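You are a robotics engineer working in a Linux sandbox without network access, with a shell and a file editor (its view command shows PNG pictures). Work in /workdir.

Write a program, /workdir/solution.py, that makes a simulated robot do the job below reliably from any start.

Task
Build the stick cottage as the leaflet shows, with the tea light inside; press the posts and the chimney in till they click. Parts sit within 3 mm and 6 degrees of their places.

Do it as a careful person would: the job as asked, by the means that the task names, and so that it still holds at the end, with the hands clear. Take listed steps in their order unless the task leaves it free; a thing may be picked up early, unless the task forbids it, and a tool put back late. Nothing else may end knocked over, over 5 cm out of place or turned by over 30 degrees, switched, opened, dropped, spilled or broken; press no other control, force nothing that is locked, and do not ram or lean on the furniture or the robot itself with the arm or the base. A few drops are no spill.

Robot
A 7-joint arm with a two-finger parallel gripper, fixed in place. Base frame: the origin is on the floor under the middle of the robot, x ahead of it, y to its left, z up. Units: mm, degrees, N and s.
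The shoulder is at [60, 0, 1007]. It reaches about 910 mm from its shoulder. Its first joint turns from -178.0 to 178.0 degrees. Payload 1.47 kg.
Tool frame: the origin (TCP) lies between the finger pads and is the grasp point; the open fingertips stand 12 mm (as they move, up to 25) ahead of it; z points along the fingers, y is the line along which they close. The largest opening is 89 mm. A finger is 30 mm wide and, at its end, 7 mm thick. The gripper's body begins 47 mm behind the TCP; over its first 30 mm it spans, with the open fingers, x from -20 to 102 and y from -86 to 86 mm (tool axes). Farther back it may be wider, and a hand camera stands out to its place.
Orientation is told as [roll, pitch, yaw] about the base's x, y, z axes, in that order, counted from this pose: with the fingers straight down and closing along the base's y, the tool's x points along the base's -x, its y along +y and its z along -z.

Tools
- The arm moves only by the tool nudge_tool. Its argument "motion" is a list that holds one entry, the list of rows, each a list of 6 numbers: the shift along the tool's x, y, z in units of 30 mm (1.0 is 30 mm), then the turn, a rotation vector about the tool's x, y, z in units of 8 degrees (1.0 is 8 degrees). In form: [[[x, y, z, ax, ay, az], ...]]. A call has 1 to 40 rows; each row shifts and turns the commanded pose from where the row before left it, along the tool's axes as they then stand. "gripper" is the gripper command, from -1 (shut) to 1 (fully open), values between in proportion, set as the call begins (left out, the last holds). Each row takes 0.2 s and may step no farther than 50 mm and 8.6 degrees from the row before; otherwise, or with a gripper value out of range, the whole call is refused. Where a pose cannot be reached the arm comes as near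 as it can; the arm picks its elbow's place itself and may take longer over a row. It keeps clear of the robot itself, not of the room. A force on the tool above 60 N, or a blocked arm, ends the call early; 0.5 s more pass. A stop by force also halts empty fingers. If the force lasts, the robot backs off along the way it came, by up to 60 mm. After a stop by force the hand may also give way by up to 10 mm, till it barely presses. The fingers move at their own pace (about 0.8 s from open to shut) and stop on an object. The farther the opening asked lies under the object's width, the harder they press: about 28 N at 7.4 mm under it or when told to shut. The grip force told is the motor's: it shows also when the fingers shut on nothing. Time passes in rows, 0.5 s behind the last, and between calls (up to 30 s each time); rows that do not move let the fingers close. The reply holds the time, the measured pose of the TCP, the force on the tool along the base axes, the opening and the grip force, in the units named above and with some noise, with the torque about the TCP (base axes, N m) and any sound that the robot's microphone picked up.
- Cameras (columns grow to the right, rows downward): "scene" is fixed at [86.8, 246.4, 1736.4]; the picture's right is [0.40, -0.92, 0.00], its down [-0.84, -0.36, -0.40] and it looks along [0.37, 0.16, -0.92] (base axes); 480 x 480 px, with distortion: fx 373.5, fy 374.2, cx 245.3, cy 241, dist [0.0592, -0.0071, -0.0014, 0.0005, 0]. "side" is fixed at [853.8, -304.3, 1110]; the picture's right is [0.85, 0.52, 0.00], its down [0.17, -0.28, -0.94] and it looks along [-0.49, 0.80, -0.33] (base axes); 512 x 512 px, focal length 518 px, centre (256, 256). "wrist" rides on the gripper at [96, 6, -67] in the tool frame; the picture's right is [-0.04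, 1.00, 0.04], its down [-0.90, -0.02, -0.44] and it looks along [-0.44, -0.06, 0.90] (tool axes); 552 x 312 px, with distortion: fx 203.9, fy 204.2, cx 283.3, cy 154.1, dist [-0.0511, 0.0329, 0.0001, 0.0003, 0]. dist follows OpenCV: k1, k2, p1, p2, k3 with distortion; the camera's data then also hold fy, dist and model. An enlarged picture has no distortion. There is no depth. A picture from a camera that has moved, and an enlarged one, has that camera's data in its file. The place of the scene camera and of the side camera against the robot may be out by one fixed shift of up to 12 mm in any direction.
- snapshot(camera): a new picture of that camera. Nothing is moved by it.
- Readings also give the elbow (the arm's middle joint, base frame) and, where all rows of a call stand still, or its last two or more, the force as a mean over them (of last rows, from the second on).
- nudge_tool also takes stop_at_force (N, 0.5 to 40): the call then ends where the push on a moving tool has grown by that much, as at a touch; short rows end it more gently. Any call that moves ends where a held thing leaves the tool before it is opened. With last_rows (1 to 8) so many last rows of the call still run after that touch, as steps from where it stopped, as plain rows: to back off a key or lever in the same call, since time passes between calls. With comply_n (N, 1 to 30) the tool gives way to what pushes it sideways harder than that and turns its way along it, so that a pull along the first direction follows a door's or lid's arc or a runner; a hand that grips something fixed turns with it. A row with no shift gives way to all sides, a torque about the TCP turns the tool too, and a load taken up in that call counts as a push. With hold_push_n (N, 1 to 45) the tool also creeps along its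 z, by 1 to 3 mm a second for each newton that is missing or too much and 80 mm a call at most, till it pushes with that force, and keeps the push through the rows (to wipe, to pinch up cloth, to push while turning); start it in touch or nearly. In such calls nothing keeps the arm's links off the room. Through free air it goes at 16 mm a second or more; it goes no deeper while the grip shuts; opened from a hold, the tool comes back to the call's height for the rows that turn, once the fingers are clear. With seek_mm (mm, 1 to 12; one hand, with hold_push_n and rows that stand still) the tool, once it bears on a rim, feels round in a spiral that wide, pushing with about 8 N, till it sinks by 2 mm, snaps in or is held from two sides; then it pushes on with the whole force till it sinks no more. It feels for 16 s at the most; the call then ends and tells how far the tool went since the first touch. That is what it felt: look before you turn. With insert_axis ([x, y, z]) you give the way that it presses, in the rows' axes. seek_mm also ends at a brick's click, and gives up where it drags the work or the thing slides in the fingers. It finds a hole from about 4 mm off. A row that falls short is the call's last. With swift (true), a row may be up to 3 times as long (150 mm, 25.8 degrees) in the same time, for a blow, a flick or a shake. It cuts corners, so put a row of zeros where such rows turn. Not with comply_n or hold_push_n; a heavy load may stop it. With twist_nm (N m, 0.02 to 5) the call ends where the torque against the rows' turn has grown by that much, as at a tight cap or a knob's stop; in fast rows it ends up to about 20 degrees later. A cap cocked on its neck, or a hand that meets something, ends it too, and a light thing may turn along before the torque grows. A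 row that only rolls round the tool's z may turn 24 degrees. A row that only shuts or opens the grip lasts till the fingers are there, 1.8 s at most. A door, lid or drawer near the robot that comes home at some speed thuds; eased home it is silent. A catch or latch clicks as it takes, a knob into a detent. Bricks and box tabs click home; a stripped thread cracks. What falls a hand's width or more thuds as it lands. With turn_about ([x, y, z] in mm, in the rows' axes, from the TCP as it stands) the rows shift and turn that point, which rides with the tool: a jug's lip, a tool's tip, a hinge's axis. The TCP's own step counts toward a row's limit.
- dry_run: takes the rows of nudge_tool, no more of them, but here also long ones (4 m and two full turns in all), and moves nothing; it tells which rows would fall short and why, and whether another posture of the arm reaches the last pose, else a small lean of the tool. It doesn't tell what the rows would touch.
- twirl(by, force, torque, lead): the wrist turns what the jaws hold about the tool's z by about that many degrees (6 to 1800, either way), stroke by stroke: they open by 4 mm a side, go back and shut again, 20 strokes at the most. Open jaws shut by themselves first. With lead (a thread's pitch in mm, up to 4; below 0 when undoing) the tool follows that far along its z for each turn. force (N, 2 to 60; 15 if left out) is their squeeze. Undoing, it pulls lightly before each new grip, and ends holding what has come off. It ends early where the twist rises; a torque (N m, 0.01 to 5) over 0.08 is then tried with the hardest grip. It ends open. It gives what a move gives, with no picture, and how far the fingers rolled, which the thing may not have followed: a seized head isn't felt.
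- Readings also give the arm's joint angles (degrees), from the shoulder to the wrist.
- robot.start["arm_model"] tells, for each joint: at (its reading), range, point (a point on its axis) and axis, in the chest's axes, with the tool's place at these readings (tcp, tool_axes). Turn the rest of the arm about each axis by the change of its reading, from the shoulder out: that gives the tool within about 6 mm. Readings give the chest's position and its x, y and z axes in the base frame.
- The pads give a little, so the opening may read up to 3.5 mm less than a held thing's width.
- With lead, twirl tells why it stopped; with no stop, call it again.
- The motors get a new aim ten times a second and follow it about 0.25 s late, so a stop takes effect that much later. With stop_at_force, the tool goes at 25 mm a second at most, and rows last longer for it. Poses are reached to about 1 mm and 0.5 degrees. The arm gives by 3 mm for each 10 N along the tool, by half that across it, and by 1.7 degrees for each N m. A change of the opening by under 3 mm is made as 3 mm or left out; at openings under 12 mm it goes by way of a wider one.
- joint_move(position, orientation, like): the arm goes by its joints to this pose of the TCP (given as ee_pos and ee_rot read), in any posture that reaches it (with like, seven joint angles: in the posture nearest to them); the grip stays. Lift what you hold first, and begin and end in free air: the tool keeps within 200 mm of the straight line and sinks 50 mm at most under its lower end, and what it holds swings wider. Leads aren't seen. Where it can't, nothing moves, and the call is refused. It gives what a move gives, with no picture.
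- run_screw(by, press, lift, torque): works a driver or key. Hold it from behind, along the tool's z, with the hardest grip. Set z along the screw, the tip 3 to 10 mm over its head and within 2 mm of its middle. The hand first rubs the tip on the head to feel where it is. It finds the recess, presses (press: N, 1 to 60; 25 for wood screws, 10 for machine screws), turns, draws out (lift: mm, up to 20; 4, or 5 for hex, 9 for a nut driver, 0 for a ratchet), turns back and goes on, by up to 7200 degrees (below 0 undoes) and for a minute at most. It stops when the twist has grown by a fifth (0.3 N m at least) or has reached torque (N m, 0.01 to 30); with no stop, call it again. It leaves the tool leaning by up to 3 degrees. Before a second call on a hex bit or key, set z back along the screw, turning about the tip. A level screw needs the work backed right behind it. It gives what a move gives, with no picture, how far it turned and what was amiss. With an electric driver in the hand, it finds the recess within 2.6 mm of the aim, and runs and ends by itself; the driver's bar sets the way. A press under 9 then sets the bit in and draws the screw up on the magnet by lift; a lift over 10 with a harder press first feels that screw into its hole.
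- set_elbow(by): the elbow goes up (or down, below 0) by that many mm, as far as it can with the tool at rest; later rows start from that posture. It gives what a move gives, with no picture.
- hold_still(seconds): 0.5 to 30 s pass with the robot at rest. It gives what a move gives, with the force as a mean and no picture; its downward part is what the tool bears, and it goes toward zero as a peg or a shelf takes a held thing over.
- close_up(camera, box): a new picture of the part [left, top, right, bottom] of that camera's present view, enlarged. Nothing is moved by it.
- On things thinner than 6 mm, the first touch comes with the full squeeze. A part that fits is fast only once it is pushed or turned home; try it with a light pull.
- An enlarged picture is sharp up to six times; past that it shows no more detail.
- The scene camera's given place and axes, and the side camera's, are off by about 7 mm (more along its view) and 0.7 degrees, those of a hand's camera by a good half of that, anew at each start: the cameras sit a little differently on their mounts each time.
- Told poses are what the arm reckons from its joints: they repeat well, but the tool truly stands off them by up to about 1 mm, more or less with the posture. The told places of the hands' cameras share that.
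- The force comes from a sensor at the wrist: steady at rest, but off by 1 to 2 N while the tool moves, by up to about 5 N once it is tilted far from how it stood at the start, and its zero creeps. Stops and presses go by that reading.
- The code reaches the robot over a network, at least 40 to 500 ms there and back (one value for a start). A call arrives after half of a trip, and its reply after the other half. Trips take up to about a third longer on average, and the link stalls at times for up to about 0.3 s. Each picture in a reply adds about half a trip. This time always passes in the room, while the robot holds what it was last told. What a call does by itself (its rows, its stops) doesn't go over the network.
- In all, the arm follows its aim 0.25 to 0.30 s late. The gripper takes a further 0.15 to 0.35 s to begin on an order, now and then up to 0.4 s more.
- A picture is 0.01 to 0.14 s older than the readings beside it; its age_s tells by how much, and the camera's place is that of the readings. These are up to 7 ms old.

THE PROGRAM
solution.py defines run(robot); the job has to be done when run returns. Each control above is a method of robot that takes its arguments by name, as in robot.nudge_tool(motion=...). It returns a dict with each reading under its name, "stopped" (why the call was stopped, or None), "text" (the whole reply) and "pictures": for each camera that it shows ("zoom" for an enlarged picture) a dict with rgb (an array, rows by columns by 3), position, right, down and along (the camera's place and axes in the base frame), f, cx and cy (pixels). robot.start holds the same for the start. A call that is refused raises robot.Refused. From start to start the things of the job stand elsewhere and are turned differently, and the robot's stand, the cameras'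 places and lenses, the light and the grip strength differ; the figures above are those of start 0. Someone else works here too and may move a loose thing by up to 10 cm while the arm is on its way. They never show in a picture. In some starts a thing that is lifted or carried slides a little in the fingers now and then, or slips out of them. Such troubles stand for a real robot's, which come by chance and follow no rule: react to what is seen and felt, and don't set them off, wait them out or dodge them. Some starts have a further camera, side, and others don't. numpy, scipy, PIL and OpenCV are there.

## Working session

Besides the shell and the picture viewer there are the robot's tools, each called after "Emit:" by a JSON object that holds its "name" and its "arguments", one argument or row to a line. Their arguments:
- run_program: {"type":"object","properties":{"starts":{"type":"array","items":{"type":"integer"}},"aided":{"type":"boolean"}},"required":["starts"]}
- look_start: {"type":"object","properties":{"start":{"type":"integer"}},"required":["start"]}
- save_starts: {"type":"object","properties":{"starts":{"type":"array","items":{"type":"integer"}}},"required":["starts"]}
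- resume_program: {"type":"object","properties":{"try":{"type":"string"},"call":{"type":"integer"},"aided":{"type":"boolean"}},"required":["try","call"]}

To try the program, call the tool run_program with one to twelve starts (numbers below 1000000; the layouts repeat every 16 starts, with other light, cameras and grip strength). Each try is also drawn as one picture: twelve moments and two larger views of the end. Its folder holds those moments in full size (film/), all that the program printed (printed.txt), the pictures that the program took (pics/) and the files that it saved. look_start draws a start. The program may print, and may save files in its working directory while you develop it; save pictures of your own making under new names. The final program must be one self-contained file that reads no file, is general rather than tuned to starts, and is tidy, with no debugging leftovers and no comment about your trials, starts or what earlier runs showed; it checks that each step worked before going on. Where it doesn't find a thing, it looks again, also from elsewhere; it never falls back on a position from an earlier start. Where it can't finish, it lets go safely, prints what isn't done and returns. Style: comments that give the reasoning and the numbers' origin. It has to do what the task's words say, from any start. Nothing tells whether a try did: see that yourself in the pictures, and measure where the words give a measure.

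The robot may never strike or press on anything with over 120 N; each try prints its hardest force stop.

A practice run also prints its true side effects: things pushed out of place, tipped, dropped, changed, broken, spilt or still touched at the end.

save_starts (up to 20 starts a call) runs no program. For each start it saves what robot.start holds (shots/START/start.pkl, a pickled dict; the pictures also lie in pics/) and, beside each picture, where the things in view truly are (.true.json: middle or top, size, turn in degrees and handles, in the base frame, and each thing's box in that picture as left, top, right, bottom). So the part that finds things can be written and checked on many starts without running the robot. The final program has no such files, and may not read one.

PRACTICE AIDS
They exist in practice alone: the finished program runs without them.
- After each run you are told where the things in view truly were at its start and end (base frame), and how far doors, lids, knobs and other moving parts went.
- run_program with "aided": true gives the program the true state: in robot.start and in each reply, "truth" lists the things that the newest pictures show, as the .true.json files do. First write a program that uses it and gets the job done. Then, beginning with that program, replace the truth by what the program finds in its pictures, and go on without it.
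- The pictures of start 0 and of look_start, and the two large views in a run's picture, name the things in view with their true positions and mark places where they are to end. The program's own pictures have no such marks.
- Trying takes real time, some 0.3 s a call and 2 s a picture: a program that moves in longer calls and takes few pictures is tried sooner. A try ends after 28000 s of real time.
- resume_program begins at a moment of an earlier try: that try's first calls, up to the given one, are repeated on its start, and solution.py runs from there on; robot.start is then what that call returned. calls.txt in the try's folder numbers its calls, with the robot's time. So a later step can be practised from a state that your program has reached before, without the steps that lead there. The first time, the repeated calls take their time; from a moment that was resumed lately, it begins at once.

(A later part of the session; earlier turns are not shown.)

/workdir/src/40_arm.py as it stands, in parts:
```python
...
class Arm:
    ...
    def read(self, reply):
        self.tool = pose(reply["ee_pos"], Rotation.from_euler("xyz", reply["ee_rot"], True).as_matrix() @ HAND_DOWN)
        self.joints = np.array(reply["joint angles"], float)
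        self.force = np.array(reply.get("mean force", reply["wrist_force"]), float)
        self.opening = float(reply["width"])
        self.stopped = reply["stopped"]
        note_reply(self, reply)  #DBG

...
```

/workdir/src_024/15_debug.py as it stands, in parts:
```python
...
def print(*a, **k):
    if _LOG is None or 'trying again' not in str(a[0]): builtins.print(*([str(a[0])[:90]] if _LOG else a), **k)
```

```bash
cd /workdir && cat src/50_scene.py src/60_setup.py
```

```text
# ----------------------------------------------------------------------------
# What stands where, and how the hand gets about without touching it.
# ----------------------------------------------------------------------------

HOVER = 55    # from this far back the fingertips clear a post's pin, and the camera sees a whole panel
WALL = -630   # along the kit board from its middle: a little before the room's wall at the table's left end


@dataclass(eq=False)
class Part:
    name: str
    shape: Shape
    kind: Kind = None
    pose: np.ndarray = None   # None while it isn't known where the part is
    seated: bool = False
    fallen: bool = False      # it has slipped out and hasn't been in the hand since
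    last_seen: np.ndarray = None
    blotches: np.ndarray = None

    def lose(self):
        self.last_seen, self.pose = self.pose, None

    @property
    def middle(self):
        return apply(self.pose, self.shape.middle)

    @property
    def corners(self):
        return apply(self.pose, self.shape.hull)


class Scene:
    def __init__(self, base_pose, scale):
        self.scale = scale
        self.base = Part("baseboard", baseboard_shape(scale), pose=base_pose, seated=True)
        self.kit = base_pose @ shift(0, -20 * scale, -16 * scale)   # stops hold the baseboard there
        self.holders = Part("holders", holders_shape(scale), pose=self.kit)
        self.levels = base_pose[2, 3] - scale * np.array([25, 16, 0])   # table, kit board, baseboard
        # In the order in which they are best looked for: large and plainly coloured ones first.
        stock = [(1, "roof", roof_shape(scale), ROOF)]
        stock += [(count, name, panel_shape(colour, scale), panel_kind(colour)) for count, name, colour in
                  ((1, "plain wall", "pink"), (2, "window panel", "teal"), (1, "door panel", "yellow"))]
        stock += [(1, "chimney", chimney_shape(scale), CHIMNEY), (2, "fence", fence_shape(scale), FENCE),
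                  (1, "tea light", light_shape(scale), LIGHT), (4, "post", post_shape(scale), POST)]
        self.parts = [Part(*rest) for count, *rest in stock for _ in range(count)]
        # The line on which the leaflet stands. Until that is seen, it is taken to be right behind the kit board.
        self.leaflet = self.kit @ shift(0, 178, 0)

    @property
    def bounds(self):
        """Points on the leaflet, which leans back by 35 degrees, and before the room's wall."""
        x, z = (a.ravel() for a in np.meshgrid(np.arange(-320, 321, 10), np.arange(-8, 291, 10)))
        y, height = (a.ravel() for a in np.meshgrid(np.arange(-400, 401, 25), np.arange(0, 601, 25)))
        sheet, wall = np.c_[x, 5 + 0.6 * z, z], np.c_[0 * y + WALL, y, height]
        return np.vstack([apply(self.leaflet, sheet), apply(self.kit, wall)])

    def floor(self, points, spread=0.0):
        """The height of the table, kit board or baseboard under each point."""
        height = np.full(len(points), self.levels[0])
        for T, half, level in ((self.kit, (440, 160), self.levels[1]), (self.base.pose, (95, 110), self.levels[2])):
            height[np.all(np.abs(apply(inv(T), points)[:, :2]) < self.scale * np.array(half) + spread, axis=1)] = level
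        return height

    def grounded(self, part, T):
        """The pose of a lying part, lifted out of the floor: heights are seen to a millimetre only, and
        the fingertips have little more than that to take a thin one by."""
        corners = apply(T, part.shape.hull)
        sunk = np.max(self.floor(corners, spread=-3.0) - corners[:, 2])
        return raised(T, np.clip(sunk, 0, 2)) if abs(T[2, 2]) < 0.7 else T

    def in_work_area(self, points, margin=0.0):
        """Whether the points lie over the table about the kit, between its front edge and the leaflet."""
        x, y = apply(inv(self.kit), points)[:, :2].T
        behind = np.where(np.abs(x) < 330, apply(inv(self.leaflet), points)[:, 1] + 8, y - 270)
        return np.maximum.reduce([np.abs(x) - 590, -205 - y, behind]) < margin

    def holder_poses(self, part):
        return [self.kit @ pose(T[:3, 3] * self.scale, T[:3, :3]) for T in part.kind.holders]

    def fits_at(self, part, T, margin=4.0):
        """Whether the part would keep clear of all other parts at that pose."""
        neighbours = [apply(P, shape.skin) for shape, P in self.things(self.base, self.holders, part)]
        return all(part.shape.depth(apply(inv(T), points)).min() > margin for points in neighbours)

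    def free_holders(self, part):
        return [T for T in self.holder_poses(part) if self.fits_at(part, T)]

    def in_holder(self, part, T):
        return any(norm((T - H)[:3, 3]) < 6 and min(gap(T @ spin, H)[1] for spin in part.kind.spins) < 8
                   for H in self.holder_poses(part))

    def things(self, *without):
        """(shape, pose) of all that is known, as it may hide things in a picture."""
        return [(p.shape, p.pose) for p in (self.base, self.holders, *self.parts)
                if p.pose is not None and p not in without]

    def skins(self, *without):
        return np.vstack([apply(T, shape.skin) for shape, T in self.things(self.base, *without)])

    def obstacles(self, *without):
        return np.vstack([self.bounds, self.skins(*without)])

    def off_wall(self, tool):
        """The pose, shifted by as much as keeps the open hand 15 mm off the room's wall."""
        nearest = apply(inv(self.kit) @ tool, hand_boxes(round(FULL_OPENING))[2])[:, 0].min()
        return pose(self.kit[:3, 0] * max(0, WALL + 15 - nearest)) @ tool

    def ceiling(self, *without):
        """The height that no loose part exceeds, wherever someone may have put it since it was seen."""
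        loose = [p for p in self.parts if not p.seated and p not in without]
        return self.levels[1] + max((np.ptp(p.shape.corners[:, 2]) for p in loose), default=0)

    def floor_room(self, tool, opening):
        """How far the hand stays over the floor, even if it leans by a degree more than it should."""
        local = hand_boxes(round(opening))[2]
        points = apply(tool, local)
        return np.min(points[:, 2] - self.floor(points, spread=2.0) + np.radians(np.minimum(local[:, 2], 0)))


def room(points, tool, opening, enough=15.0):
    """The distance between the hand and the nearest of the points, up to enough."""
    middles, halves, edges = hand_boxes(round(opening))
    points = points[points[:, 2] > (edges @ tool[2, :3]).min() + tool[2, 3] - enough]
    low, high = (middles - halves).min(0) - enough, (middles + halves).max(0) + enough
    local = between((points - tool[:3, 3]) @ tool[:3, :3], low, high)
    if not len(local):
        return enough
    outside = np.maximum(np.abs(local[:, None] - middles) - halves, 0)
    return min(enough, np.sqrt(np.einsum("ijk,ijk->ij", outside, outside).min()))


class Pilot:
    """Takes the hand, and what it holds, from place to place."""

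    def __init__(self, arm, scene):
        self.arm, self.scene = arm, scene

    def crossing(self, start, goal, q_start, q_goal):
        """A straight way on which the hand turns as the joints would turn it, so that the wrist
        goes round on the side where it has room. It starts and ends gently."""
        shares = np.linspace(0, 1, 13)
        turns = [self.arm.chain(q_start + (q_goal - q_start) * share)[0] for share in shares]
        miss = offset(turns[0], start)[3:], offset(turns[-1], goal)[3:]
        marks = [pose(start[:3, 3] + (goal - start)[:3, 3] * share,
                      (turn(*(miss[0] * (1 - share) + miss[1] * share)) @ T)[:3, :3])
                 for share, T in zip(shares, turns)]
        rows = np.cumsum([0] + [max(d / 40, a / 7.5, 1e-3) for d, a in map(gap, marks, marks[1:])])
        n = int(rows[-1]) + 2
        paces = np.r_[0.5, np.ones(n - 2), 0.5]
        at = np.interp(np.cumsum(paces) / paces.sum() * rows[-1], rows, np.arange(13))
        return [nudged(marks[i], offset(marks[i], marks[i + 1]) * (a - i)) for a in at for i in [min(int(a), 11)]]

    def routes(self, goal, opening):
        """Ways, as the legs up and onward, that pass 12 mm clear of everything, from the lowest on. The fingers
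        take the opening on the way across. Carrying low keeps a fall short, should the part slip out."""
        arm, scene, start, held = self.arm, self.scene, self.arm.aim, self.arm.held
        points = scene.obstacles(held)
        tree = cKDTree(points) if held else None
        distance, turned = gap(start, raised(goal, start[2, 3] - goal[2, 3]))
        ceiling = scene.ceiling(held) + 4 if distance > 25 or turned > 15 else -np.inf
        openings = np.linspace(opening, arm.opening, 1 + round(abs(opening - arm.opening) / 20))

        def clear(T, margin):
            T = arm.eased(T, arm.in_hand)
            for width in openings:
                lowest = apply(T, hand_boxes(round(width))[2])[:, 2].min()
                if lowest < ceiling or scene.floor_room(T, width) < margin or room(points, T, width) < margin:
                    return False
            if not held:
                return True
            skin = apply(T @ arm.in_hand, held.shape.skin[::3])
            return (np.min(skin[:, 2] - np.maximum(scene.floor(skin, spread=margin) + 0.6 * margin, ceiling)) > 0
                    and tree.query(skin, distance_upper_bound=margin)[0].min() > 0.8 * margin)

        def column(a, b, width, past):
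            """The upright way, or None. The arm cuts corners, so a tight way is slow and has a stop at both ends."""
            free = min(room(past, T, width) for T in line_to(a, b, 5))
            return line_to(a, b, 30) if free > 12 else [a, a, *line_to(a, b, 10), b] if free > 1.5 else None

        level = max(start[2, 3], goal[2, 3])
        highest = max(level, scene.levels[0] + 380)
        while level <= highest:
            a, b = (scene.off_wall(raised(T, level - T[2, 3])) for T in (start, goal))
            level += 15
            if not (clear(a, 10) and clear(b, 10)) or (q := arm.posture(arm.eased(b, arm.in_hand))) is None:
                continue
            across = self.crossing(a, b, arm.joints, q)
            if all(clear(T, 12) for p, q in zip([a] + across, across[:-1]) for T in line_to(p, q, 12, 4)):
                # However near the hand is to the wall or the leaflet, going up takes it no nearer.
                up = column(raised(start, min(7, a[2, 3] - start[2, 3])), a, arm.opening, scene.skins(held))
                down = column(b, goal, opening, points)
                if up is None or down is None:
                    return
                wait = 4 + len(openings) - len(across) if len(openings) > 1 else 0   # rows, for the fingers
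                yield up, across + [b] * wait + down
                level += 60

    def try_to_go(self, goal, opening=None, onward=()):
        """Take a clear way that the arm can follow, and go on from through the onward poses, if there is one."""
        arm = self.arm
        arm.raise_elbow()
        for up, way in self.routes(goal, arm.opening if opening is None else opening):
            if arm.can_follow(up + way + list(onward)):
                if opening is not None and abs(opening - arm.opening) > 4 and up[-1][2, 3] > arm.aim[2, 3] + 1:
                    arm.follow(up, rest=0)
                    up = []
                arm.follow(up + way, opening=opening)
                return True
        note('   no route')  #DBG
        return False

    def go(self, goal, opening=None, onward=()):
        """Move to a pose in free air; the fingers take the opening on the way."""
        if not self.try_to_go(goal, opening, onward):
            self.go_round(goal)
            if not self.try_to_go(goal, opening, onward):
                raise NoWay("there is no clear way for the arm")

    def go_round(self, goal):
        """Take up the goal's posture by the joints, high over the kit and at an easy reach."""
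        arm = self.arm

        def aloft(T):
            for reach in (450, 550, 380, 620):
                spot = arm.shoulder + reach * unit(arm.wrist(T) * (1, 1, 0)) + 247 * T[:3, 2]
                high = pose((*spot[:2], self.scene.levels[0] + 340), T[:3, :3])
                if (q := arm.posture(high)) is not None:
                    return high, q
            raise NoWay("there is no clear way for the arm")

        if arm.aim[2, 3] < self.scene.levels[0] + 320 and not self.try_to_go(aloft(arm.aim)[0]):
            raise NoWay("there is no clear way up for the arm")
        arm.swing(*aloft(goal))

    def withdraw(self):
        """Draw the empty hand back from a part; where the wall or the leaflet is in the way, go on upward."""
        way, bounds = [self.arm.aim], self.scene.bounds
        for _ in range(5):
            back = backed_off(way[-1], HOVER / 5)
            way.append(back if room(bounds, back, self.arm.opening) > 5 else raised(way[-1], HOVER / 5))
        self.arm.follow(way[1:])

    def viewpoints(self, target, azimuth, elevation, distance, centred, facing):
        """Clear poses that put the camera about there with the target in view, beside the fingers; best first."""
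        arm, points = self.arm, self.scene.obstacles()
        # Slopes of the sight line in the tool's axes: the picture's middle lies at 0.49 toward the fingers.
        low, high = ((-0.55, -0.12), (-0.35, 0.12)) if centred else ((-0.62, -0.36), (-0.2, 0.36))
        for aside, higher, farther in ((0, 0, 1), (20, 5, 1), (-20, 5, 1), (0, 10, 1.25), (45, 8, 1.1), (-45, 8, 1.1),
                                       (0, 20, 1.5), (90, 10, 1.3), (-90, 10, 1.3), (180, 0, 1.4)):
            sight = -(turn(0, 0, azimuth + aside) @ turn(0, -elevation - higher, 0))[:3, 0]
            options = []
            for side in np.arange(0, 360, 45) + azimuth + aside if facing is None else [facing]:
                R = hand_facing(side)
                local = sight @ R
                wanted = R @ unit([*np.clip(local[:2] / local[2], low, high), 1])
                lean = angle(wanted, sight)
                R = turn(*(unit(np.cross(wanted, sight)) * lean))[:3, :3] @ R
                T = pose(target - sight * distance * farther - R @ arm.mount[:3, 3], R)
                if self.scene.floor_room(T, FULL_OPENING) > 20 and room(points, T, FULL_OPENING, 20) >= 20:
                    if (q := arm.posture(T)) is not None and q[3] > 46:
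                        options.append((np.abs(q - arm.joints).max() + 3 * lean, T))
            yield from (T for _, T in sorted(options, key=lambda option: option[0])[:2])

    def view_from(self, target, azimuth, elevation, distance, centred=False, facing=None):
        """Bring the camera to look at the target from about that side. Gives False if the arm can't."""
        for T in self.viewpoints(target, azimuth, elevation, distance, centred, facing):
            with suppress(Mishap):
                if abs(self.arm.joints[2]) > 80:   # the shoulder has turned over, which raising the elbow can't undo
                    self.go_round(T)
                if self.try_to_go(T, FULL_OPENING):
                    return True
        return False

    def look_round(self, centre, distance):
        """Wide views of a place from four sides, beginning on the side where the camera is."""
        views = []
        for aside in np.array([65, 150, -150, -65]) * (1 if self.arm.joints[6] < 0 else -1):
            if self.view_from(centre, self.outward(centre) + aside, 54, distance, centred=True):
                views += self.arm.tiles()
        return views

    def outward(self, point):
        """The azimuth from the robot to that point."""
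        return heading(point - self.arm.shoulder)


# ----------------------------------------------------------------------------
# Finding the baseboard, and setting the wrist camera right on it.
# ----------------------------------------------------------------------------

USUAL_SCALE = 0.955   # a first guess only: kits differ by a few percent


def largest_patch(view, colour):
    mask = np.uint8(likeness(view.rgb(), colour) > 0.5)
    contours = cv2.findContours(mask, cv2.RETR_EXTERNAL, cv2.CHAIN_APPROX_NONE)[0]
    return max(contours, key=cv2.contourArea)[:, 0].astype(float) if contours else None


def spot_baseboard(view, shape):
    """The baseboard's pose from one view that shows all of it, or None."""
    patch = largest_patch(view, "green")
    if patch is None or len(patch) < 100:
        return None
    # Laid on any level plane the patch is a rectangle; its size there tells how far down the true plane is.
    level = view.on_level(patch, view.eye[2] - 300)
    middle, sides, yaw = cv2.minAreaRect(level[:, :2].astype(np.float32))
    stretch = np.sum((shape.high - shape.low)[:2]) / max(sum(sides), 1)
    middle = view.eye + (np.array([*middle, view.eye[2] - 300]) - view.eye) * stretch
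    fits = [fit(shape, pose(middle) @ turn(0, 0, yaw + quarter), [view], slack=(10, 10, 20, 1, 1, 5),
                reaches=(8, 4, 2, 1)) for quarter in (0, 90, 180, 270)]
    T, share = max(fits, key=lambda f: f[1])
    return T if share > 0.65 else None


def find_baseboard(arm):
    """Look down from high up: first toward the green that the scene camera shows, then all round."""
    size = arm.robot.start["pictures"]["scene"]["rgb"].shape
    overview = View(arm.call("close_up", camera="scene", box=[0, 0, size[1], size[0]])["pictures"]["zoom"])
    patch = largest_patch(overview, "green")
    pixel = overview.size / 2 if patch is None else patch.mean(0)
    toward = heading(overview.on_level(pixel, arm.shoulder[2] - 260)[0] - arm.shoulder)   # at about a table's height
    shape = baseboard_shape(USUAL_SCALE)
    for aside, reach in itertools.product((0, -35, 35, -70, 70), (440, 330)):
        azimuth = toward + aside
        place = arm.shoulder + turn(0, 0, azimuth)[:3, 0] * reach + 120 * UP
        T = pose(place, hand_facing(azimuth)) @ turn(0, 20, 0)   # tipped so that the camera looks down
        if (q := arm.posture(T)) is None:
            continue
        try:
            arm.swing(T, q)
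        except NoWay:
            continue
        view = arm.enlarge()
        if (found := spot_baseboard(view, shape)) is not None:
            scene = Scene(pose(found[:3, 3]) @ turn(0, 0, heading(found[:3, 0])), USUAL_SCALE)
            arm.balance = colour_balance(view, scene)
            return scene
    raise Mishap("the baseboard is nowhere to be seen")


def colour_balance(view, scene):
    """Gains that give the kit board beside the baseboard its own bluish grey, as it shows next to white."""
    spots = [(x, y, 0) for x in range(-135, 136, 9) for y in range(-153, 154, 9) if abs(x) > 108 or y < -105]
    pixels = view.project(apply(scene.kit, np.array(spots) * scene.scale))
    colours = view.rgb(pixels[view.holds(pixels)][None])[0]
    return np.array([0.935, 1, 1.04]) / np.median(colours / np.maximum(colours[:, 1:2], 1), axis=0)


def feel_lawn(pilot):
    """The baseboard's height, by a light touch with the shut fingertips where a picture shows bare lawn."""
    arm, scene = pilot.arm, pilot.scene
    view = arm.look(scene.base.corners)
    spots = apply(scene.base.pose, np.array([(0, 75, 0), (55, 28, 0), (-55, 28, 0)]) * scene.scale)
    bare = likeness(view.rgb(view.project(spots[:, None] + lathe((7, 0), (14, 0), (21, 0)))), "green").mean(1)
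    spot = spots[bare.argmax()]
    T = pose(spot + fingertip(0) * UP, hand_facing(pilot.outward(spot)))
    pilot.go(raised(T, 130), opening=0)
    arm.move(raised(T, 10))
    felt = arm.move(raised(T, -8), step=2, touch=3)
    height = arm.tool[2, 3] - fingertip(0)
    arm.move(raised(T, 130))
    if not felt:
        raise Mishap("the baseboard isn't felt where it is seen")
    return height


def calibrate(arm, guess):
    """The wrist camera's told place is some 4 mm out, and the sockets allow little more than 1. Views of
    the baseboard from all round and one touch give its true place, the baseboard's pose and the kit's scale."""
    pilot, shape, rough = Pilot(arm, guess), guess.base.shape, guess.base.pose
    outward, matches = pilot.outward(rough[:3, 3]), []
    # Turning the hand shows where the camera sits on it; shifting it unturned, sideways and up, shows the scale.
    # The distances keep the fingertips over the tallest parts, which aren't located yet.
    for facing, aside, elevation, distance in (
            (0, 180, 80, 430), (-110, 180, 70, 430), (-110, 180, 55, 300), (-110, -50, 50, 310), (0, -90, 50, 310),
            (0, 180, 58, 300), (0, 0, 65, 260), (0, 90, 50, 310), (110, 50, 50, 310), (110, 180, 55, 300),
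            (110, 180, 70, 430)):
        if not pilot.view_from(rough[:3, 3], outward + aside, elevation, distance, facing=outward + facing):
            continue
        view = arm.look(guess.base.corners, 18)
        T = spot_baseboard(view, shape)
        if T is not None:
            line = outline(view, shape, T, spacing=4)
            found, quality = find_edges(view, line, T, 2)
            matches.append((view, line, found, quality * view.grain(T[:3, 3])))
    if len(matches) < 5:
        raise Mishap("the baseboard shows too badly to measure it")
    # Unknowns, with how far each may be expected off: the baseboard's pose, the camera's, the scale,
    # and for each view what the arm's reckoning of its own pose is out by.
    spread = np.r_[30, 30, 30, 0.01, 0.01, 5, 4, 4, 4, 0.5, 0.5, 0.5, 0.05, ([0.4] * 3 + [0.06] * 3) * len(matches)]

    def misses(x, height):
        T, correction, rows = nudged(rough, x[:6]), nudged(np.eye(4), x[6:12]), []
        for (view, line, found, weight), error in zip(matches, x[13:].reshape(-1, 6)):
            view.camera = nudged(view.told, error) @ correction
            points = apply(T if height is None else raised(T, height - T[2, 3]), line.points * (1 + x[12]))
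            rows.append(np.sum((view.project(points) - found) * line.normals, axis=1) * weight)
        return np.r_[np.arcsinh(np.concatenate(rows) / 0.5), x / spread]   # false edges count for less

    def solve(x, height=None):
        x = least_squares(misses, x, x_scale=spread, args=(height,), ftol=1e-5).x
        if height is not None:
            x[2] = height - rough[2, 3]
        note('calibration', x[:13], 'scale', str(USUAL_SCALE * (1 + x[12]))[:6], 'mad', 0.3 * np.median(np.abs(misses(x, height))))  #DBG
        arm.correction = nudged(np.eye(4), x[6:12])
        return x, Scene(nudged(rough, x[:6]), USUAL_SCALE * (1 + x[12]))

    x, seen = solve(np.zeros(len(spread)))
    return solve(x, feel_lawn(Pilot(arm, seen)))[1]


def find_leaflet(views, scene):
    """Laid on the table's level, all views show an edge along the leaflet's foot: the nearest such line is taken."""
    yaws, depths = np.arange(-20, 21), np.arange(172, 300, 2)
    yaw, y, x = np.meshgrid(np.radians(yaws), depths, np.arange(-120, 121, 12), indexing="ij")
    lines = np.stack([x, y + x * np.tan(yaw), 0 * x - 9 * scene.scale], axis=-1)
    lines, edges, counts = apply(scene.kit, lines), 0, 0.5
    for view in views:
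        pixels = view.project(lines)
        rgb = view.rgb(np.vstack(pixels)).reshape(lines.shape)
        seen = (view.holds(pixels, 8) & (norm(lines - view.eye, axis=-1) < 650))[:, 2:]
        edges = edges + seen * ramp(norm(rgb[:, 2:] - rgb[:, :-2], axis=-1) / (rgb[:, 2:].max(-1) + 30), 0.03, 0.1)
        counts = counts + seen
    strength = np.mean(edges / counts, axis=2)
    best = np.sum(strength ** 6, axis=1).argmax()
    note('leaflet', yaws[best], depths[np.argmax(strength[best] > 0.5)], float(strength[best].max()))  #DBG
    if strength[best].max() > 0.6:
        scene.leaflet = scene.kit @ shift(0, depths[np.argmax(strength[best] > 0.5)], 0) @ turn(0, 0, yaws[best])
```

```bash
cd /workdir && cat src/70_finding.py
```

```text
# ----------------------------------------------------------------------------
# Finding loose parts, however they lie, in views from several sides.
# ----------------------------------------------------------------------------

SURE = 0.58   # how well a part has to show to count as found


def paint_cue(view, part, scene):
    """Two layers: where the part's paint shows and no known thing accounts for it, and where the view counts:
    not on the fingers, and not far off."""
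    rgb, colour, level = view.rgb(), part.kind.colour, scene.levels[0]
    like = likeness(rgb, colour)
    pixels = np.dstack(np.meshgrid(*[(np.arange(64) + 0.5) / 64 * n for n in view.size])).reshape(-1, 2)
    ground = view.on_level(pixels, level)
    counts = ramp(norm(ground - view.eye, axis=1), 650, 450)
    if colour in ("wood", "white"):
        # The table has these colours too, but over wide and even areas; the floor and the leaflet are left out.
        value, grain = np.maximum.reduce(cv2.split(rgb)), 1.2 * (view.eye[2] - level) / view.f
        window = np.ones((int(6 / grain) * 2 + 1,) * 2, np.uint8)
        contrast = 1 - cv2.erode(value, window) / (cv2.dilate(value, window) + 1)
        like *= ramp(contrast, 0.18, 0.35) if colour == "wood" else ramp(contrast, 0.05, 0.12)
        counts *= scene.in_work_area(ground, 5)
    for paint in ("pink", "red") if colour in ("pink", "red") else [colour]:   # in some light these two look alike
        like[view.silhouette(scene.things(part), paint)] *= 0.3
    free = ~view.silhouette(view.hand)
    free[[0, -1]] = free[:, [0, -1]] = False
    free = free * cv2.resize(np.float32(255 * counts).reshape(64, 64), tuple(view.size))
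    return cv2.merge([np.uint8(like * free), np.uint8(free)])


def coverage(views, cues, points, normals=None):
    """For each row of points, the share that shows in the paint; with normals, of those that face the camera.
    Fewer than two views don't count in full."""
    sums, middles = np.zeros((len(points), 2)), points.mean(1)
    levels = None if normals is None else np.sum(points * normals, axis=2)
    for view, cue in zip(views, cues):
        rows = view.holds(view.project(middles), -0.25 * view.f)
        if rows.any():
            pixels = cv2.perspectiveTransform(np.float32(points[rows]), view.matrix)
            if normals is not None:
                pixels[normals[rows] @ view.eye < levels[rows] + 50] = -1   # nor at a grazing angle
            sums[rows] += cv2.reduce(sample(cue, pixels), 1, cv2.REDUCE_AVG, dtype=cv2.CV_32F)[:, 0] / 255
    return sums[:, 0] / np.maximum(sums[:, 1] + 0.3, 2.3)


@lru_cache(maxsize=None)
def painted_points(shape, colour, count=60):
    """Points spread evenly over those faces of the shape that have the paint, drawn in a little."""
    points = Shape([(colour, c) for c, paint in zip(shape.solids, shape.colours) if paint == colour]).skin
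    points = points[shape.depth(points) > -0.1]
    chosen, distance = [], norm(points - points.mean(0), axis=1)
    for _ in range(count):
        chosen.append(points[distance.argmax()])
        distance = np.minimum(distance, norm(points - chosen[-1], axis=1))
    return chosen + (points.mean(0) - chosen) * min(0.1, 4 / shape.radius)


def likely_poses(part, views, scene, centre, reach):
    """Poses within reach of the centre at which all views show the part's paint, each with that share.
    For every way of lying, random ones are tried, and the best are shaken, less and less, into place."""
    kind, random = part.kind, np.random.default_rng(0)
    cues = [paint_cue(view, part, scene) for view in views]
    model = painted_points(part.shape, kind.colour) - part.shape.middle
    hull = part.shape.hull - part.shape.middle

    x, y = (a.ravel() for a in np.meshgrid(*[np.arange(-reach, reach, 6.0)] * 2))
    ground = (centre + np.c_[x, y, 0 * x])[np.hypot(x, y) < reach]
    ground = ground[scene.in_work_area(ground)]
    ground[:, 2] = scene.floor(ground)
    seeds = np.vstack([ground + h * UP for h in np.arange(3, 20 + 1.2 * part.shape.radius, 9)])
    odds = coverage(views, cues, seeds[:, None])
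    if not np.any(odds > 0.2):
        return []

    def merit(R, at):
        lowest = at[:, 2] + (R[:, 2] @ hull.T).min(1)
        sunk, afloat = scene.levels[0] - 1 - lowest, lowest - scene.floor(at) - 3
        # Of the roof, the gables and the ridge hide the far slope; other parts have their paint all round.
        normals = unit(np.sign(model) * EX + 1.4 * UP) @ R.transpose(0, 2, 1) if kind is ROOF else None
        return (coverage(views, cues, at[:, None] + model @ R.transpose(0, 2, 1), normals) * scene.in_work_area(at, 15)
                - 0.03 * np.maximum(sunk, 0) - 0.003 * np.clip(afloat, 0, 25))

    def best_apart(R, at, score, count, apart):
        """The best tries that differ in place or in how the part's bulk lies."""
        bulk = (R @ np.cov(model.T) @ R.transpose(0, 2, 1)).reshape(-1, 9) / model.std()
        marks, left, chosen = np.c_[at, bulk / 2, R[:, :, 2] * 10], score.copy(), []
        for _ in range(count):
            chosen.append(left.argmax())
            left[norm(marks - marks[chosen[-1]], axis=1) < apart] = -9
        return R[chosen], at[chosen], score[chosen]

    def spun(axis):
        return Rotation.from_rotvec(np.outer(random.uniform(0, 2 * np.pi, count), axis)).as_matrix()

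    # Each way: the part's axes, whether it may lean, and whether it may lie on top of other things.
    found, count = [], 2500
    anyhow = Rotation.from_quat(random.normal(size=(count, 4))).as_matrix()
    ways = [(spun(UP) @ rest[:3, :3], False, False) for rest in (UPRIGHT, *kind.rests)]
    ways += [(spun(UP) @ spun(edge), True, False) for edge in (EX, EY)]
    ways += [(anyhow, True, False), (spun(UP), True, True), (anyhow, True, True)]
    for R, leaning, aloft in ways:
        at = seeds[random.choice(len(seeds), count, p=odds ** 6 / np.sum(odds ** 6))]
        at = at - np.einsum("nij,nj->ni", R, model[random.integers(len(model), size=count)])
        if not aloft:
            at[:, 2] = scene.floor(at) - (R[:, 2] @ hull.T).min(1)
        R, at, score = best_apart(R, at, merit(R, at), 12, 10)
        for size in np.geomspace(max(5, part.shape.radius / 7), 0.8, 15):
            jolts = random.normal(size=(12, 24, 6)) * size * random.random((12, 24, 1))
            jolts[:, 0] = 0
            jolts[..., 2:5] *= leaning
            turns = Rotation.from_rotvec(jolts[..., 3:].reshape(-1, 3) * 1.5 / part.shape.radius).as_matrix()
            R, at = turns @ R.repeat(24, axis=0), (at[:, None] + jolts[..., :3]).reshape(-1, 3)
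            score = merit(R, at)
            best = np.arange(12) * 24 + score.reshape(-1, 24).argmax(1)
            R, at, score = R[best], at[best], score[best]
        for axes, middle, painted in zip(*best_apart(R, at, score, 3, 14)):
            T = pose(middle, axes) @ pose(-part.shape.middle)
            if not any(np.allclose(T, other) for other, _ in found):
                found.append((T, painted))
    enough = max(0.15, 0.7 * max(painted for _, painted in found))
    return [(T, painted) for T, painted in found if painted > enough]


def unrest(part, T):
    """By how many degrees the part leans out of the nearest way in which it can lie on a level top."""
    return min(angle(T[2, :3], (rest @ spin)[2, :3])
               for rest in [UPRIGHT, *part.kind.rests] for spin in part.kind.spins)


def mottling(part, T, views):
    """The blotches in a panel's paint, on a millimetre grid; zero where unseen. Both faces have the same."""
    x, z = np.meshgrid(np.arange(-55, 56.0), np.linspace(0, 79.2, 80))
    smooth = np.abs(np.abs(x) - 36) > 5   # beside the battens and their shadows
    pattern, middle, scale = np.zeros(x.shape), apply(T, part.shape.middle), part.shape.high[2] / 79.2
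    for view in views:
        facing = unit(view.eye - middle) @ T[:3, 1]
        pixels = view.project(apply(T, np.dstack([x, 0 * x + 1.2 * np.sign(facing), z]) * scale))
        rgb = view.rgb(pixels)
        painted = view.holds(pixels) & (likeness(rgb, part.kind.colour) > 0.9)
        bare = smooth * cv2.erode(np.float32(painted), np.ones((7, 7)))
        shade = np.log(rgb.max(2) + 1)
        # Against the mean along each stick, so that the seams between the sticks cancel out.
        mean = cv2.blur(shade * bare, (25, 1)) / (cv2.blur(bare, (25, 1)) + 1e-6)
        pattern += bare * np.clip(shade - mean, -0.06, 0.06) * facing ** 2 / max(view.grain(middle), 0.4)
    return pattern


def upended(part, T, views):
    """Whether a panel without a door, whose outline is the same either way up, has its foot where the pose has its top.
    It is first seen standing in its holder; after a fall, the blotches noted then tell."""
    if part.blotches is None:
        return T[2, 2] < 0

    def match(a, b):
        return np.sum(a * b) / (norm(a[b != 0]) * norm(b[a != 0]) + 1e-9)

    seen = mottling(part, T, views)
    return np.argmax([match(part.blotches, seen[::rows, ::columns]) for rows in (1, -1) for columns in (1, -1)]) > 1


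def ends_shown(shape, T, views, others, body):
    """The share of the outline beyond that span of z that has an edge in the views."""
    shown = []
    for view in views:
        line = outline(view, shape, T, others, spacing=3)
        if len(line.points) > 5:
            quality = find_edges(view, line, T, max(2.5, 0.6 / view.grain(apply(T, shape.middle))))[1]
            shown.extend(np.minimum(2 * quality, 1)[(line.points[:, 2] < body[0]) | (line.points[:, 2] > body[1])])
    return sum(shown) / (len(shown) + 10)


def spot(part, views, scene, centre, reach, hunches=()):
    """The part's likeliest pose in these views, by paint and then by outline, and how well it shows (0 to 1)."""
    shape, others, body = part.shape, scene.things(part), np.array(part.kind.body) * scene.scale
    pivot = shift(0, 0, np.mean(body if len(body) else painted_points(shape, part.kind.colour)[:, 2]))

    def changed(T, change):
        return T @ pivot @ change @ inv(pivot)

    def nearest_views(T):
        middle = apply(T, shape.middle)
        return sorted((v for v in views if v.holds(v.project(middle), -20)), key=lambda v: v.grain(middle))[:7]

    def tried(T, painted):
        reaches = (9, 6, 4, 2, 1) if shape.radius > 60 else (4, 3, 2, 1)
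        T, share = fit(shape, T, nearest_views(T), others, (4, 4, 4, 8, 8, 15), reaches)
        note('   cand', part.name, apply(inv(scene.kit) @ T, shape.middle).round(), round(angle(T[:3, 2], UP)), painted, share)  #DBG
        corners = apply(T, shape.hull)
        sunk = np.max(np.minimum(scene.floor(corners, spread=-3.0), scene.levels[1]) - corners[:, 2])
        return T, painted, np.sqrt(painted * share) - 0.05 * ramp(unrest(part, T), 10, 40) - 0.2 * ramp(sunk, 2.5, 6)

    found = []
    for T, painted in [(T, 0.7) for T in hunches] + likely_poses(part, views, scene, centre, reach):
        found.append(tried(T, painted))
        if found[-1][2] > 0.68:   # wrong poses stay under 0.6
            break
    if not found:
        return None, 0.0
    # A poor fit may be off by a stick's width. And the paint hardly tells how a post is turned about its length,
    # or which end of a part is which.
    jumps = [pose(way * shape.radius / 6) for way in (EX, -EX, EY, -EY, UP, -UP)] if found[-1][2] <= 0.68 else []
    twists, slides = ([turn(0, 0, 30), turn(0, 0, 60)], range(-24, 25, 8)) if part.kind is POST else ([], [0])
    for changes in (jumps, jumps, twists, [UPRIGHT, ON_HEAD]):
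        T, painted, _ = max(found, key=lambda f: f[2])
        found += [tried(changed(T, Q), painted) for Q in changes]
    T, painted, quality = max(found, key=lambda f: f[2] + 0.03 * f[0][2, 2])   # in doubt, the right way up
    if len(body):   # most of the outline fits as well shifted along the body, or end for end: only the ends tell
        options = [tried(changed(T, Q @ shift(0, 0, z)), painted)[0] for Q in (UPRIGHT, ON_HEAD) for z in slides]
        T = max([T, *options], key=lambda P: ends_shown(shape, P, nearest_views(T), others, body) + 0.05 * (P is T))
    if part.kind.colour in ("pink", "teal"):
        T = changed(T, ON_HEAD) if upended(part, T, views) else T
        if part.blotches is None and quality >= SURE:
            part.blotches = mottling(part, T, views)
    return scene.grounded(part, T), quality
```

```bash
cd /workdir && cat > dev/hs.py <<'E'
import glob,re,sys
out={}
for d in sorted(sum((glob.glob('/workdir/runs/%03d_start*'%int(a)) for a in sys.argv[1:]),[])):
    try: L=open(d+'/log.txt').read().splitlines()
    except: continue
    step='';direct=True
    for i,l in enumerate(L):
        if l.startswith('STEP'): step=l[5:]
        if l.startswith('PLAN'): direct=' True ' in l
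        if l.startswith('host'):
            k='inspect' if L[i+1].startswith('inspect') else step if direct else 'holders'
            if '027_start418' in d: continue
            out.setdefault(k,[]).append((float(l.split()[-1]),d[-12:]))
for k,v in out.items():
    v.sort(); print(k,len(v),v[:3],'median',v[len(v)//2][0])
E
python3 dev/hs.py 22 23 25 26 27; cat src/30_vision.py | sed -n 1,270p
```

```text
post 134 [(0.56, '022_start332'), (0.64, '025_start404'), (0.64, '027_start415')] median 0.88
holders 72 [(0.0, '022_start328'), (0.16, '023_start335'), (0.35, '023_start336')] median 0.64
tea light 26 [(0.56, '023_start335'), (0.66, '022_start328'), (0.67, '026_start411')] median 0.83
plain wall 32 [(0.69, '026_start420'), (0.79, '023_start334'), (0.87, '023_start331')] median 0.9
window panel 66 [(0.52, '026_start404'), (0.54, '026_start427'), (0.55, '025_start404')] median 0.86
door panel 30 [(0.78, '026_start436'), (0.82, '025_start411'), (0.84, '022_start327')] median 0.89
roof 27 [(0.53, '027_start419'), (0.58, '022_start328'), (0.6, '023_start334')] median 0.68
chimney 36 [(0.12, '022_start328'), (0.12, '022_start328'), (0.13, '022_start328')] median 0.37
fence 64 [(0.71, '025_start411'), (0.79, '026_start414'), (0.8, '027_start415')] median 0.87
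inspect 32 [(0.53, '027_start422'), (0.6, '026_start411'), (0.61, '026_start412')] median 0.7
# ----------------------------------------------------------------------------
# Pictures, and fitting shapes to the edges in them.
# ----------------------------------------------------------------------------

# Hue (degrees) and saturation spans of the kit's paints, generous for changes of light.
PAINTS = {"green": (85, 160, 0.25, 1.1), "teal": (168, 203, 0.35, 1.1), "pink": (315, 358, 0.35, 1.1),
          "red": (346, 375, 0.55, 1.1), "orange": (11, 35, 0.6, 1.1), "yellow": (36, 60, 0.6, 1.1),
          "wood": (24, 50, 0.22, 0.64), "brown": (10, 35, 0.42, 0.76)}


def ramp(x, zero, one):
    return np.clip((x - zero) / (one - zero), 0, 1)


def likeness(rgb, colour):
    """How much each pixel looks like that paint, from 0 to 1."""
    hue, sat, value = cv2.split(cv2.cvtColor(rgb, cv2.COLOR_RGB2HSV))
    if colour == "white":
        blue = (rgb[..., 2] - rgb[..., 0]) / (value + 1)   # 0.1 on the grey kit board
        return ramp(sat, 0.2, 0.1) * ramp(blue, 0.075, 0.045) * ramp(value, 50, 70)
    low, high, pale, deep = PAINTS[colour]
    away = np.abs(hue - (low + high) / 2)
    return (ramp(np.minimum(away, 360 - away) - (high - low) / 2, 3, -3) * ramp(value, 12, 28)
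            * ramp(sat, pale - 0.05, pale + 0.05) * ramp(sat, deep + 0.05, deep - 0.05))


class View:
    """An enlarged picture (free of distortion) with its camera's place."""

    def __init__(self, picture, correction=np.eye(4), balance=1.0, hand=()):
        rgb = np.minimum(np.asarray(picture["rgb"]) * balance, 255 * np.min(balance))   # burnt-out white stays white
        self.image = cv2.GaussianBlur(np.uint16(rgb * 64), (0, 0), 0.7)   # in 64ths: half the memory of floats
        axes = np.array([picture["right"], picture["down"], picture["along"]], float).T
        self.told = pose(picture["position"], Rotation.from_matrix(axes).as_matrix())
        self.camera = self.told @ correction
        self.f = picture["f"]
        self.centre = np.array([picture["cx"], picture["cy"]]) - 0.5   # told from the first pixel's corner
        self.size = np.array(self.image.shape[1::-1])
        self.hand = list(hand)   # (shape, pose) of what rides on the arm and may hide things

    @property
    def eye(self):
        return self.camera[:3, 3]

    @property
    def matrix(self):
        return np.c_[self.f * EX, self.f * EY, [*self.centre, 1]] @ inv(self.camera)[:3]

    def project(self, points):
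        local = (points - self.eye) @ self.camera[:3, :3]
        return self.f * local[..., :2] / np.maximum(local[..., 2:], 1) + self.centre

    def rays(self, pixels):
        flat = (np.atleast_2d(pixels) - self.centre) / self.f
        return unit(np.c_[flat, np.ones(len(flat))] @ self.camera[:3, :3].T)

    def on_level(self, pixels, z):
        rays = self.rays(pixels)
        return self.eye + rays * (z - self.eye[2]) / np.minimum(rays[:, 2:], -1e-3)

    def holds(self, pixels, margin=0):
        return np.all((pixels >= margin) & (pixels <= self.size - 1 - margin), axis=-1)

    def grain(self, point):
        """The size of a pixel at that point, in mm."""
        return norm(point - self.eye) / self.f

    def silhouette(self, things, colour=None):
        """The pixels that these (shape, pose) cover, or cover in that paint. Later solids hide earlier ones."""
        covered = np.zeros(self.image.shape[:2], np.uint8)
        for shape, T in things:
            if colour is None or colour in shape.colours:
                image = np.zeros_like(covered)
                for paint, corners in zip(shape.colours, (apply(T, solid) for solid in shape.solids)):
                    if np.min((corners - self.eye) @ self.camera[:3, 2]) > 5:
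                        hull = cv2.convexHull(self.project(corners).round().astype(np.int32))
                        cv2.fillConvexPoly(image, hull, int(colour in (None, paint)))
                covered |= image
        return covered > 0

    def rgb(self, pixels=None):
        """The colours at a 2-D array of pixel positions, or all over."""
        return np.float32(self.image if pixels is None else sample(self.image, pixels)) / 64


def sample(image, pixels):
    """Interpolated values at a 2-D array of pixel positions."""
    pieces = np.array_split(np.float32(pixels), len(pixels) // 30000 + 1)   # remap takes 32767 rows at most
    return np.concatenate([cv2.remap(image, piece, None, cv2.INTER_LINEAR, borderMode=cv2.BORDER_REPLICATE)
                           for piece in pieces])


def first_hits(things, eye, points):
    """Along the sight lines to the points: distance, colour and index of the first thing met."""
    rays = unit(points - eye)
    nearest, colour, which = np.full(len(rays), np.inf), np.full(len(rays), "", "U8"), np.full(len(rays), -1)
    for i, (shape, T) in enumerate(things):
        near = np.flatnonzero(norm(np.cross(rays, apply(T, shape.middle) - eye), axis=1) <= shape.radius)
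        if len(near):
            t, c = shape.cast(apply(inv(T), eye), rays[near] @ T[:3, :3])
            won = t < nearest[near]
            nearest[near[won]], colour[near[won]], which[near[won]] = t[won], c[won], i
    return nearest, colour, which


@dataclass
class Outline:
    """Points on a shape's edges that show in a view."""
    points: np.ndarray    # in the shape's frame
    normals: np.ndarray   # in the picture, pointing off the material
    colours: np.ndarray
    rims: np.ndarray


def outline(view, shape, T, others=(), spacing=5):
    """Where the shape should show against another colour, and its holes' rims."""
    a, b, n1, n2, colours, rims = shape.edges
    eye = apply(inv(T), view.eye)
    facing1, facing2 = (np.sum(n * unit(eye - a), axis=1) for n in (n1, n2))
    shown = np.flatnonzero(np.where(rims, facing1 > 0.25, facing1 * facing2 < 0))
    lengths = np.minimum(norm(view.project(apply(T, a[shown])) - view.project(apply(T, b[shown])), axis=1), 2000)
    ends = np.cumsum(lengths)
    marks = np.arange(spacing / 2, ends[-1], spacing)
    k = np.searchsorted(ends, marks)
    e = shown[k]
    local = b[e] + (a[e] - b[e]) * ((ends[k] - marks) / lengths[k])[:, None]
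    inside = view.holds(view.project(apply(T, local)), 3)
    local, e = local[inside], e[inside]
    out = unit(np.cross(b[e] - a[e], local - eye))
    out *= np.sign(np.sum(out * np.where(rims[e, None], n2[e], n1[e] + n2[e]), axis=1))[:, None]
    points, out = apply(T, local), out @ T[:3, :3].T
    distance = norm(points - view.eye, axis=1)
    aside = out * (1.5 * distance / view.f)[:, None]   # a pixel and a half
    things = [(shape, T), *others, *view.hand]
    _, within, owner = first_hits(things, view.eye, points - aside / 2)
    reach, beyond, _ = first_hits(things, view.eye, points + aside)
    clear = first_hits(things, view.eye, points + aside / 30)[0] > distance - 0.5
    keep = clear & (owner == 0) & (within == colours[e]) & (rims[e] | (beyond != colours[e])) & (reach > distance - 6)
    normals = unit((out @ view.camera[:3, :3])[:, :2])
    return Outline(local[keep], normals[keep], colours[e][keep], rims[e][keep])


def find_edges(view, line, T, reach):
    """For each outline point the likeliest edge within reach (pixels) across it, and how good it is."""
    start = view.project(apply(T, line.points))
    steps = np.arange(-np.ceil(reach) - 2, np.ceil(reach) + 2.1, 0.5)
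    probes = start[:, None] + steps[:, None] * line.normals[:, None]
    rgb = view.rgb(probes)
    change = np.gradient(rgb, 0.5, axis=1)
    slope = np.where(line.rims[:, None], np.maximum(-change[..., 1], 0) * 1.5, norm(change, axis=2))
    like = np.zeros(slope.shape)
    for colour in set(line.colours):
        rows = line.colours == colour
        like[rows] = likeness(rgb[rows], colour)
    mid, before, after = slope[:, 4:-4], slope[:, 3:-5], slope[:, 5:-3]
    contrast = mid / (rgb[:, 4:-4].max(2) + 30)
    # The paint has to show just inside the edge and, except at a rim, to end there.
    paint = np.maximum(like[:, :-8], like[:, 2:-6]) * (1 - np.where(line.rims, 0, 0.75)[:, None] * like[:, 8:])
    quality = ((mid >= before) & (mid > after)) * ramp(contrast, 0.015, 0.07) * (0.1 + 0.9 * paint)
    best = (quality * (1 + contrast) * (1 - 0.5 * (steps[4:-4] / np.ceil(reach)) ** 2)).argmax(1)
    rows = np.arange(len(best))
    m, lo, hi = mid[rows, best], before[rows, best], after[rows, best]
    along = steps[4:-4][best] + np.clip(0.25 * (hi - lo) / np.maximum(2 * m - lo - hi, 1e-6), -0.25, 0.25)
    return start + along[:, None] * line.normals, quality[rows, best]


def belied(view, shape, T, others):
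    """Whether the view should show the shape at that pose and doesn't."""
    line = outline(view, shape, T, others)
    if len(line.points) < 20:
        return False
    quality = find_edges(view, line, T, max(2.5, 1 / view.grain(apply(T, shape.middle))))[1]
    note('   shown', float(np.mean(quality > 0.3)))  #DBG
    return np.mean(quality > 0.3) < 0.3


def fit(shape, T, views, others=(), slack=(5, 5, 5, 5, 5, 5), reaches=(4, 2, 1, 0.6), axes=np.eye(3)):
    """Move the shape until its outline lies on the edges in all views.

    slack is how far, along and about the given axes, the pose may be expected to lie from the first
    guess, and reaches are the search distances in mm, round by round. Gives
    the pose and the share of the outline that has a fitting edge within 0.4 mm or a pixel."""
    prior = T
    springs = np.kron(np.eye(2), axes) / slack
    stiffness = springs @ springs.T
    share = 0.0
    for reach in reaches:
        seen = []
        for view in views:
            grain = view.grain(apply(T, shape.middle))
            line = outline(view, shape, T, others, spacing=max(3, shape.radius / grain / 35))
            if len(line.points) > 5:
                seen.append((view, line, grain, *find_edges(view, line, T, max(2.5, reach / grain))))
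        if not seen:
            return T, 0.0
        for softness in (0.6, 0.4, 0.25, 0.25):
            normal, push = stiffness.copy(), -stiffness @ offset(prior, T)
            good = total = 0
            for view, line, grain, found, quality in seen:
                points = apply(T, line.points)
                pixels = view.project(points)
                miss = np.sum((found - pixels) * line.normals, axis=1) * grain
                depth = (points - view.eye) @ view.camera[:3, 2]
                pull = np.c_[line.normals * view.f, -np.sum(line.normals * (pixels - view.centre), axis=1)]
                pull = pull * (grain / depth)[:, None] @ view.camera[:3, :3].T
                J = np.c_[pull, np.radians(np.cross(points - T[:3, 3], pull))]
                # Neighbouring points err alike, so each counts as if it were good to 0.7 mm only.
                weight = quality / (1 + (miss / max(softness * reach, 0.5 * grain)) ** 2) ** 2 / 0.7 ** 2
                normal += J.T @ (J * weight[:, None])
                push += J.T @ (weight * miss)
                good += np.sum(np.minimum(2 * quality, 1) * (np.abs(miss) < max(0.4, grain)))
                total += len(miss)
            T, share = nudged(T, np.linalg.solve(normal, push)), good / (total + 15)
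    return T, share


def slide_on_pads(view, shape, tool, in_hand, others):
    """The shift and turn in the plane of the pads (tool frame) that best explains where a held part shows.

    The camera lies in that plane, so only the short edges that cross it tell anything, and they leave a slide
    along the line of sight open. All slides are tried, and of those that fit about as well the least is taken."""
    line = outline(view, shape, tool @ in_hand, others, spacing=1.5)
    points = apply(in_hand, line.points)
    way = unit(view.project(apply(tool, points + EX)) - view.project(apply(tool, points)))
    telling = np.flatnonzero(np.abs(np.sum(way * line.normals, axis=1)) > 0.6)
    telling = telling[~line.rims[telling]][::len(telling) // 120 + 1]
    steps = np.arange(-9, 9.1, 0.5)
    shifts = np.array([(x, 0, z) for x in steps for z in steps])
    on_pads, best, highest = shift(0, 0, 16), np.eye(4), -np.inf
    for by in (0, *np.outer((1, -1), (0.7, 1.4, 2.1, 3, 4, 5, 6, 8, 10, 13)).ravel()):
        turned, evidence = on_pads @ turn(0, by, 0) @ inv(on_pads), np.zeros(len(shifts))
        for colour in set(line.colours[telling]):
            rows = telling[line.colours[telling] == colour]
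            pixels = cv2.perspectiveTransform(apply(turned, points[rows]) + shifts[:, None], view.matrix @ tool)
            deep, within, inner, outer, beyond = (view.rgb(pixels + across * line.normals[rows])
                                                  for across in (-13, -4, -2, 2, 4))
            contrast = norm(inner - outer, axis=2) / (norm(inner + outer, axis=2) / 2 + 30)
            # A face that gleams looks grey; then the paint has to show farther in.
            gleam = ramp(within.min(2) / (within.max(2) + 1), 0.6, 0.75) * likeness(deep, colour)
            paint = np.maximum(likeness(within, colour), 0.85 * gleam) * (1 - 0.75 * likeness(beyond, colour))
            evidence += np.sum(contrast / (contrast + 0.08) * (0.25 + 0.75 * paint), axis=1) / (len(telling) + 5)
        merit = evidence - 0.02 * norm(shifts, axis=1) - 0.05 * abs(by) ** 0.7
        if merit.max() > highest:
            best, highest = pose(shifts[merit.argmax()]) @ turned, merit.max()
    note('   evidence', float(highest))  #DBG
    return best


def see_hold(view, part, tool, in_hand, others):
    """How a held part lies in the tool frame: first how it has tipped toward either pad, then how it has slid."""
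    hinge, top = unit(np.cross(EY, in_hand[:3, 2])), pose(apply(in_hand, part.shape.high * UP))
    fits = []
    for by in range(-part.kind.wobble, part.kind.wobble + 1, 3):
        guess = tool @ top @ turn(*hinge * by) @ inv(top) @ in_hand
        T, share = fit(part.shape, guess, [view], others, (0.05, 0.5, 0.05, 1.5, 0.05, 1.5), (2, 1, 0.6), tool[:3, :3])
        fits.append((share - 0.012 * abs(by), inv(tool) @ T))
    in_hand = max(fits, key=lambda found: found[0])[1]
    return slide_on_pads(view, part.shape, tool, in_hand, others) @ in_hand
```

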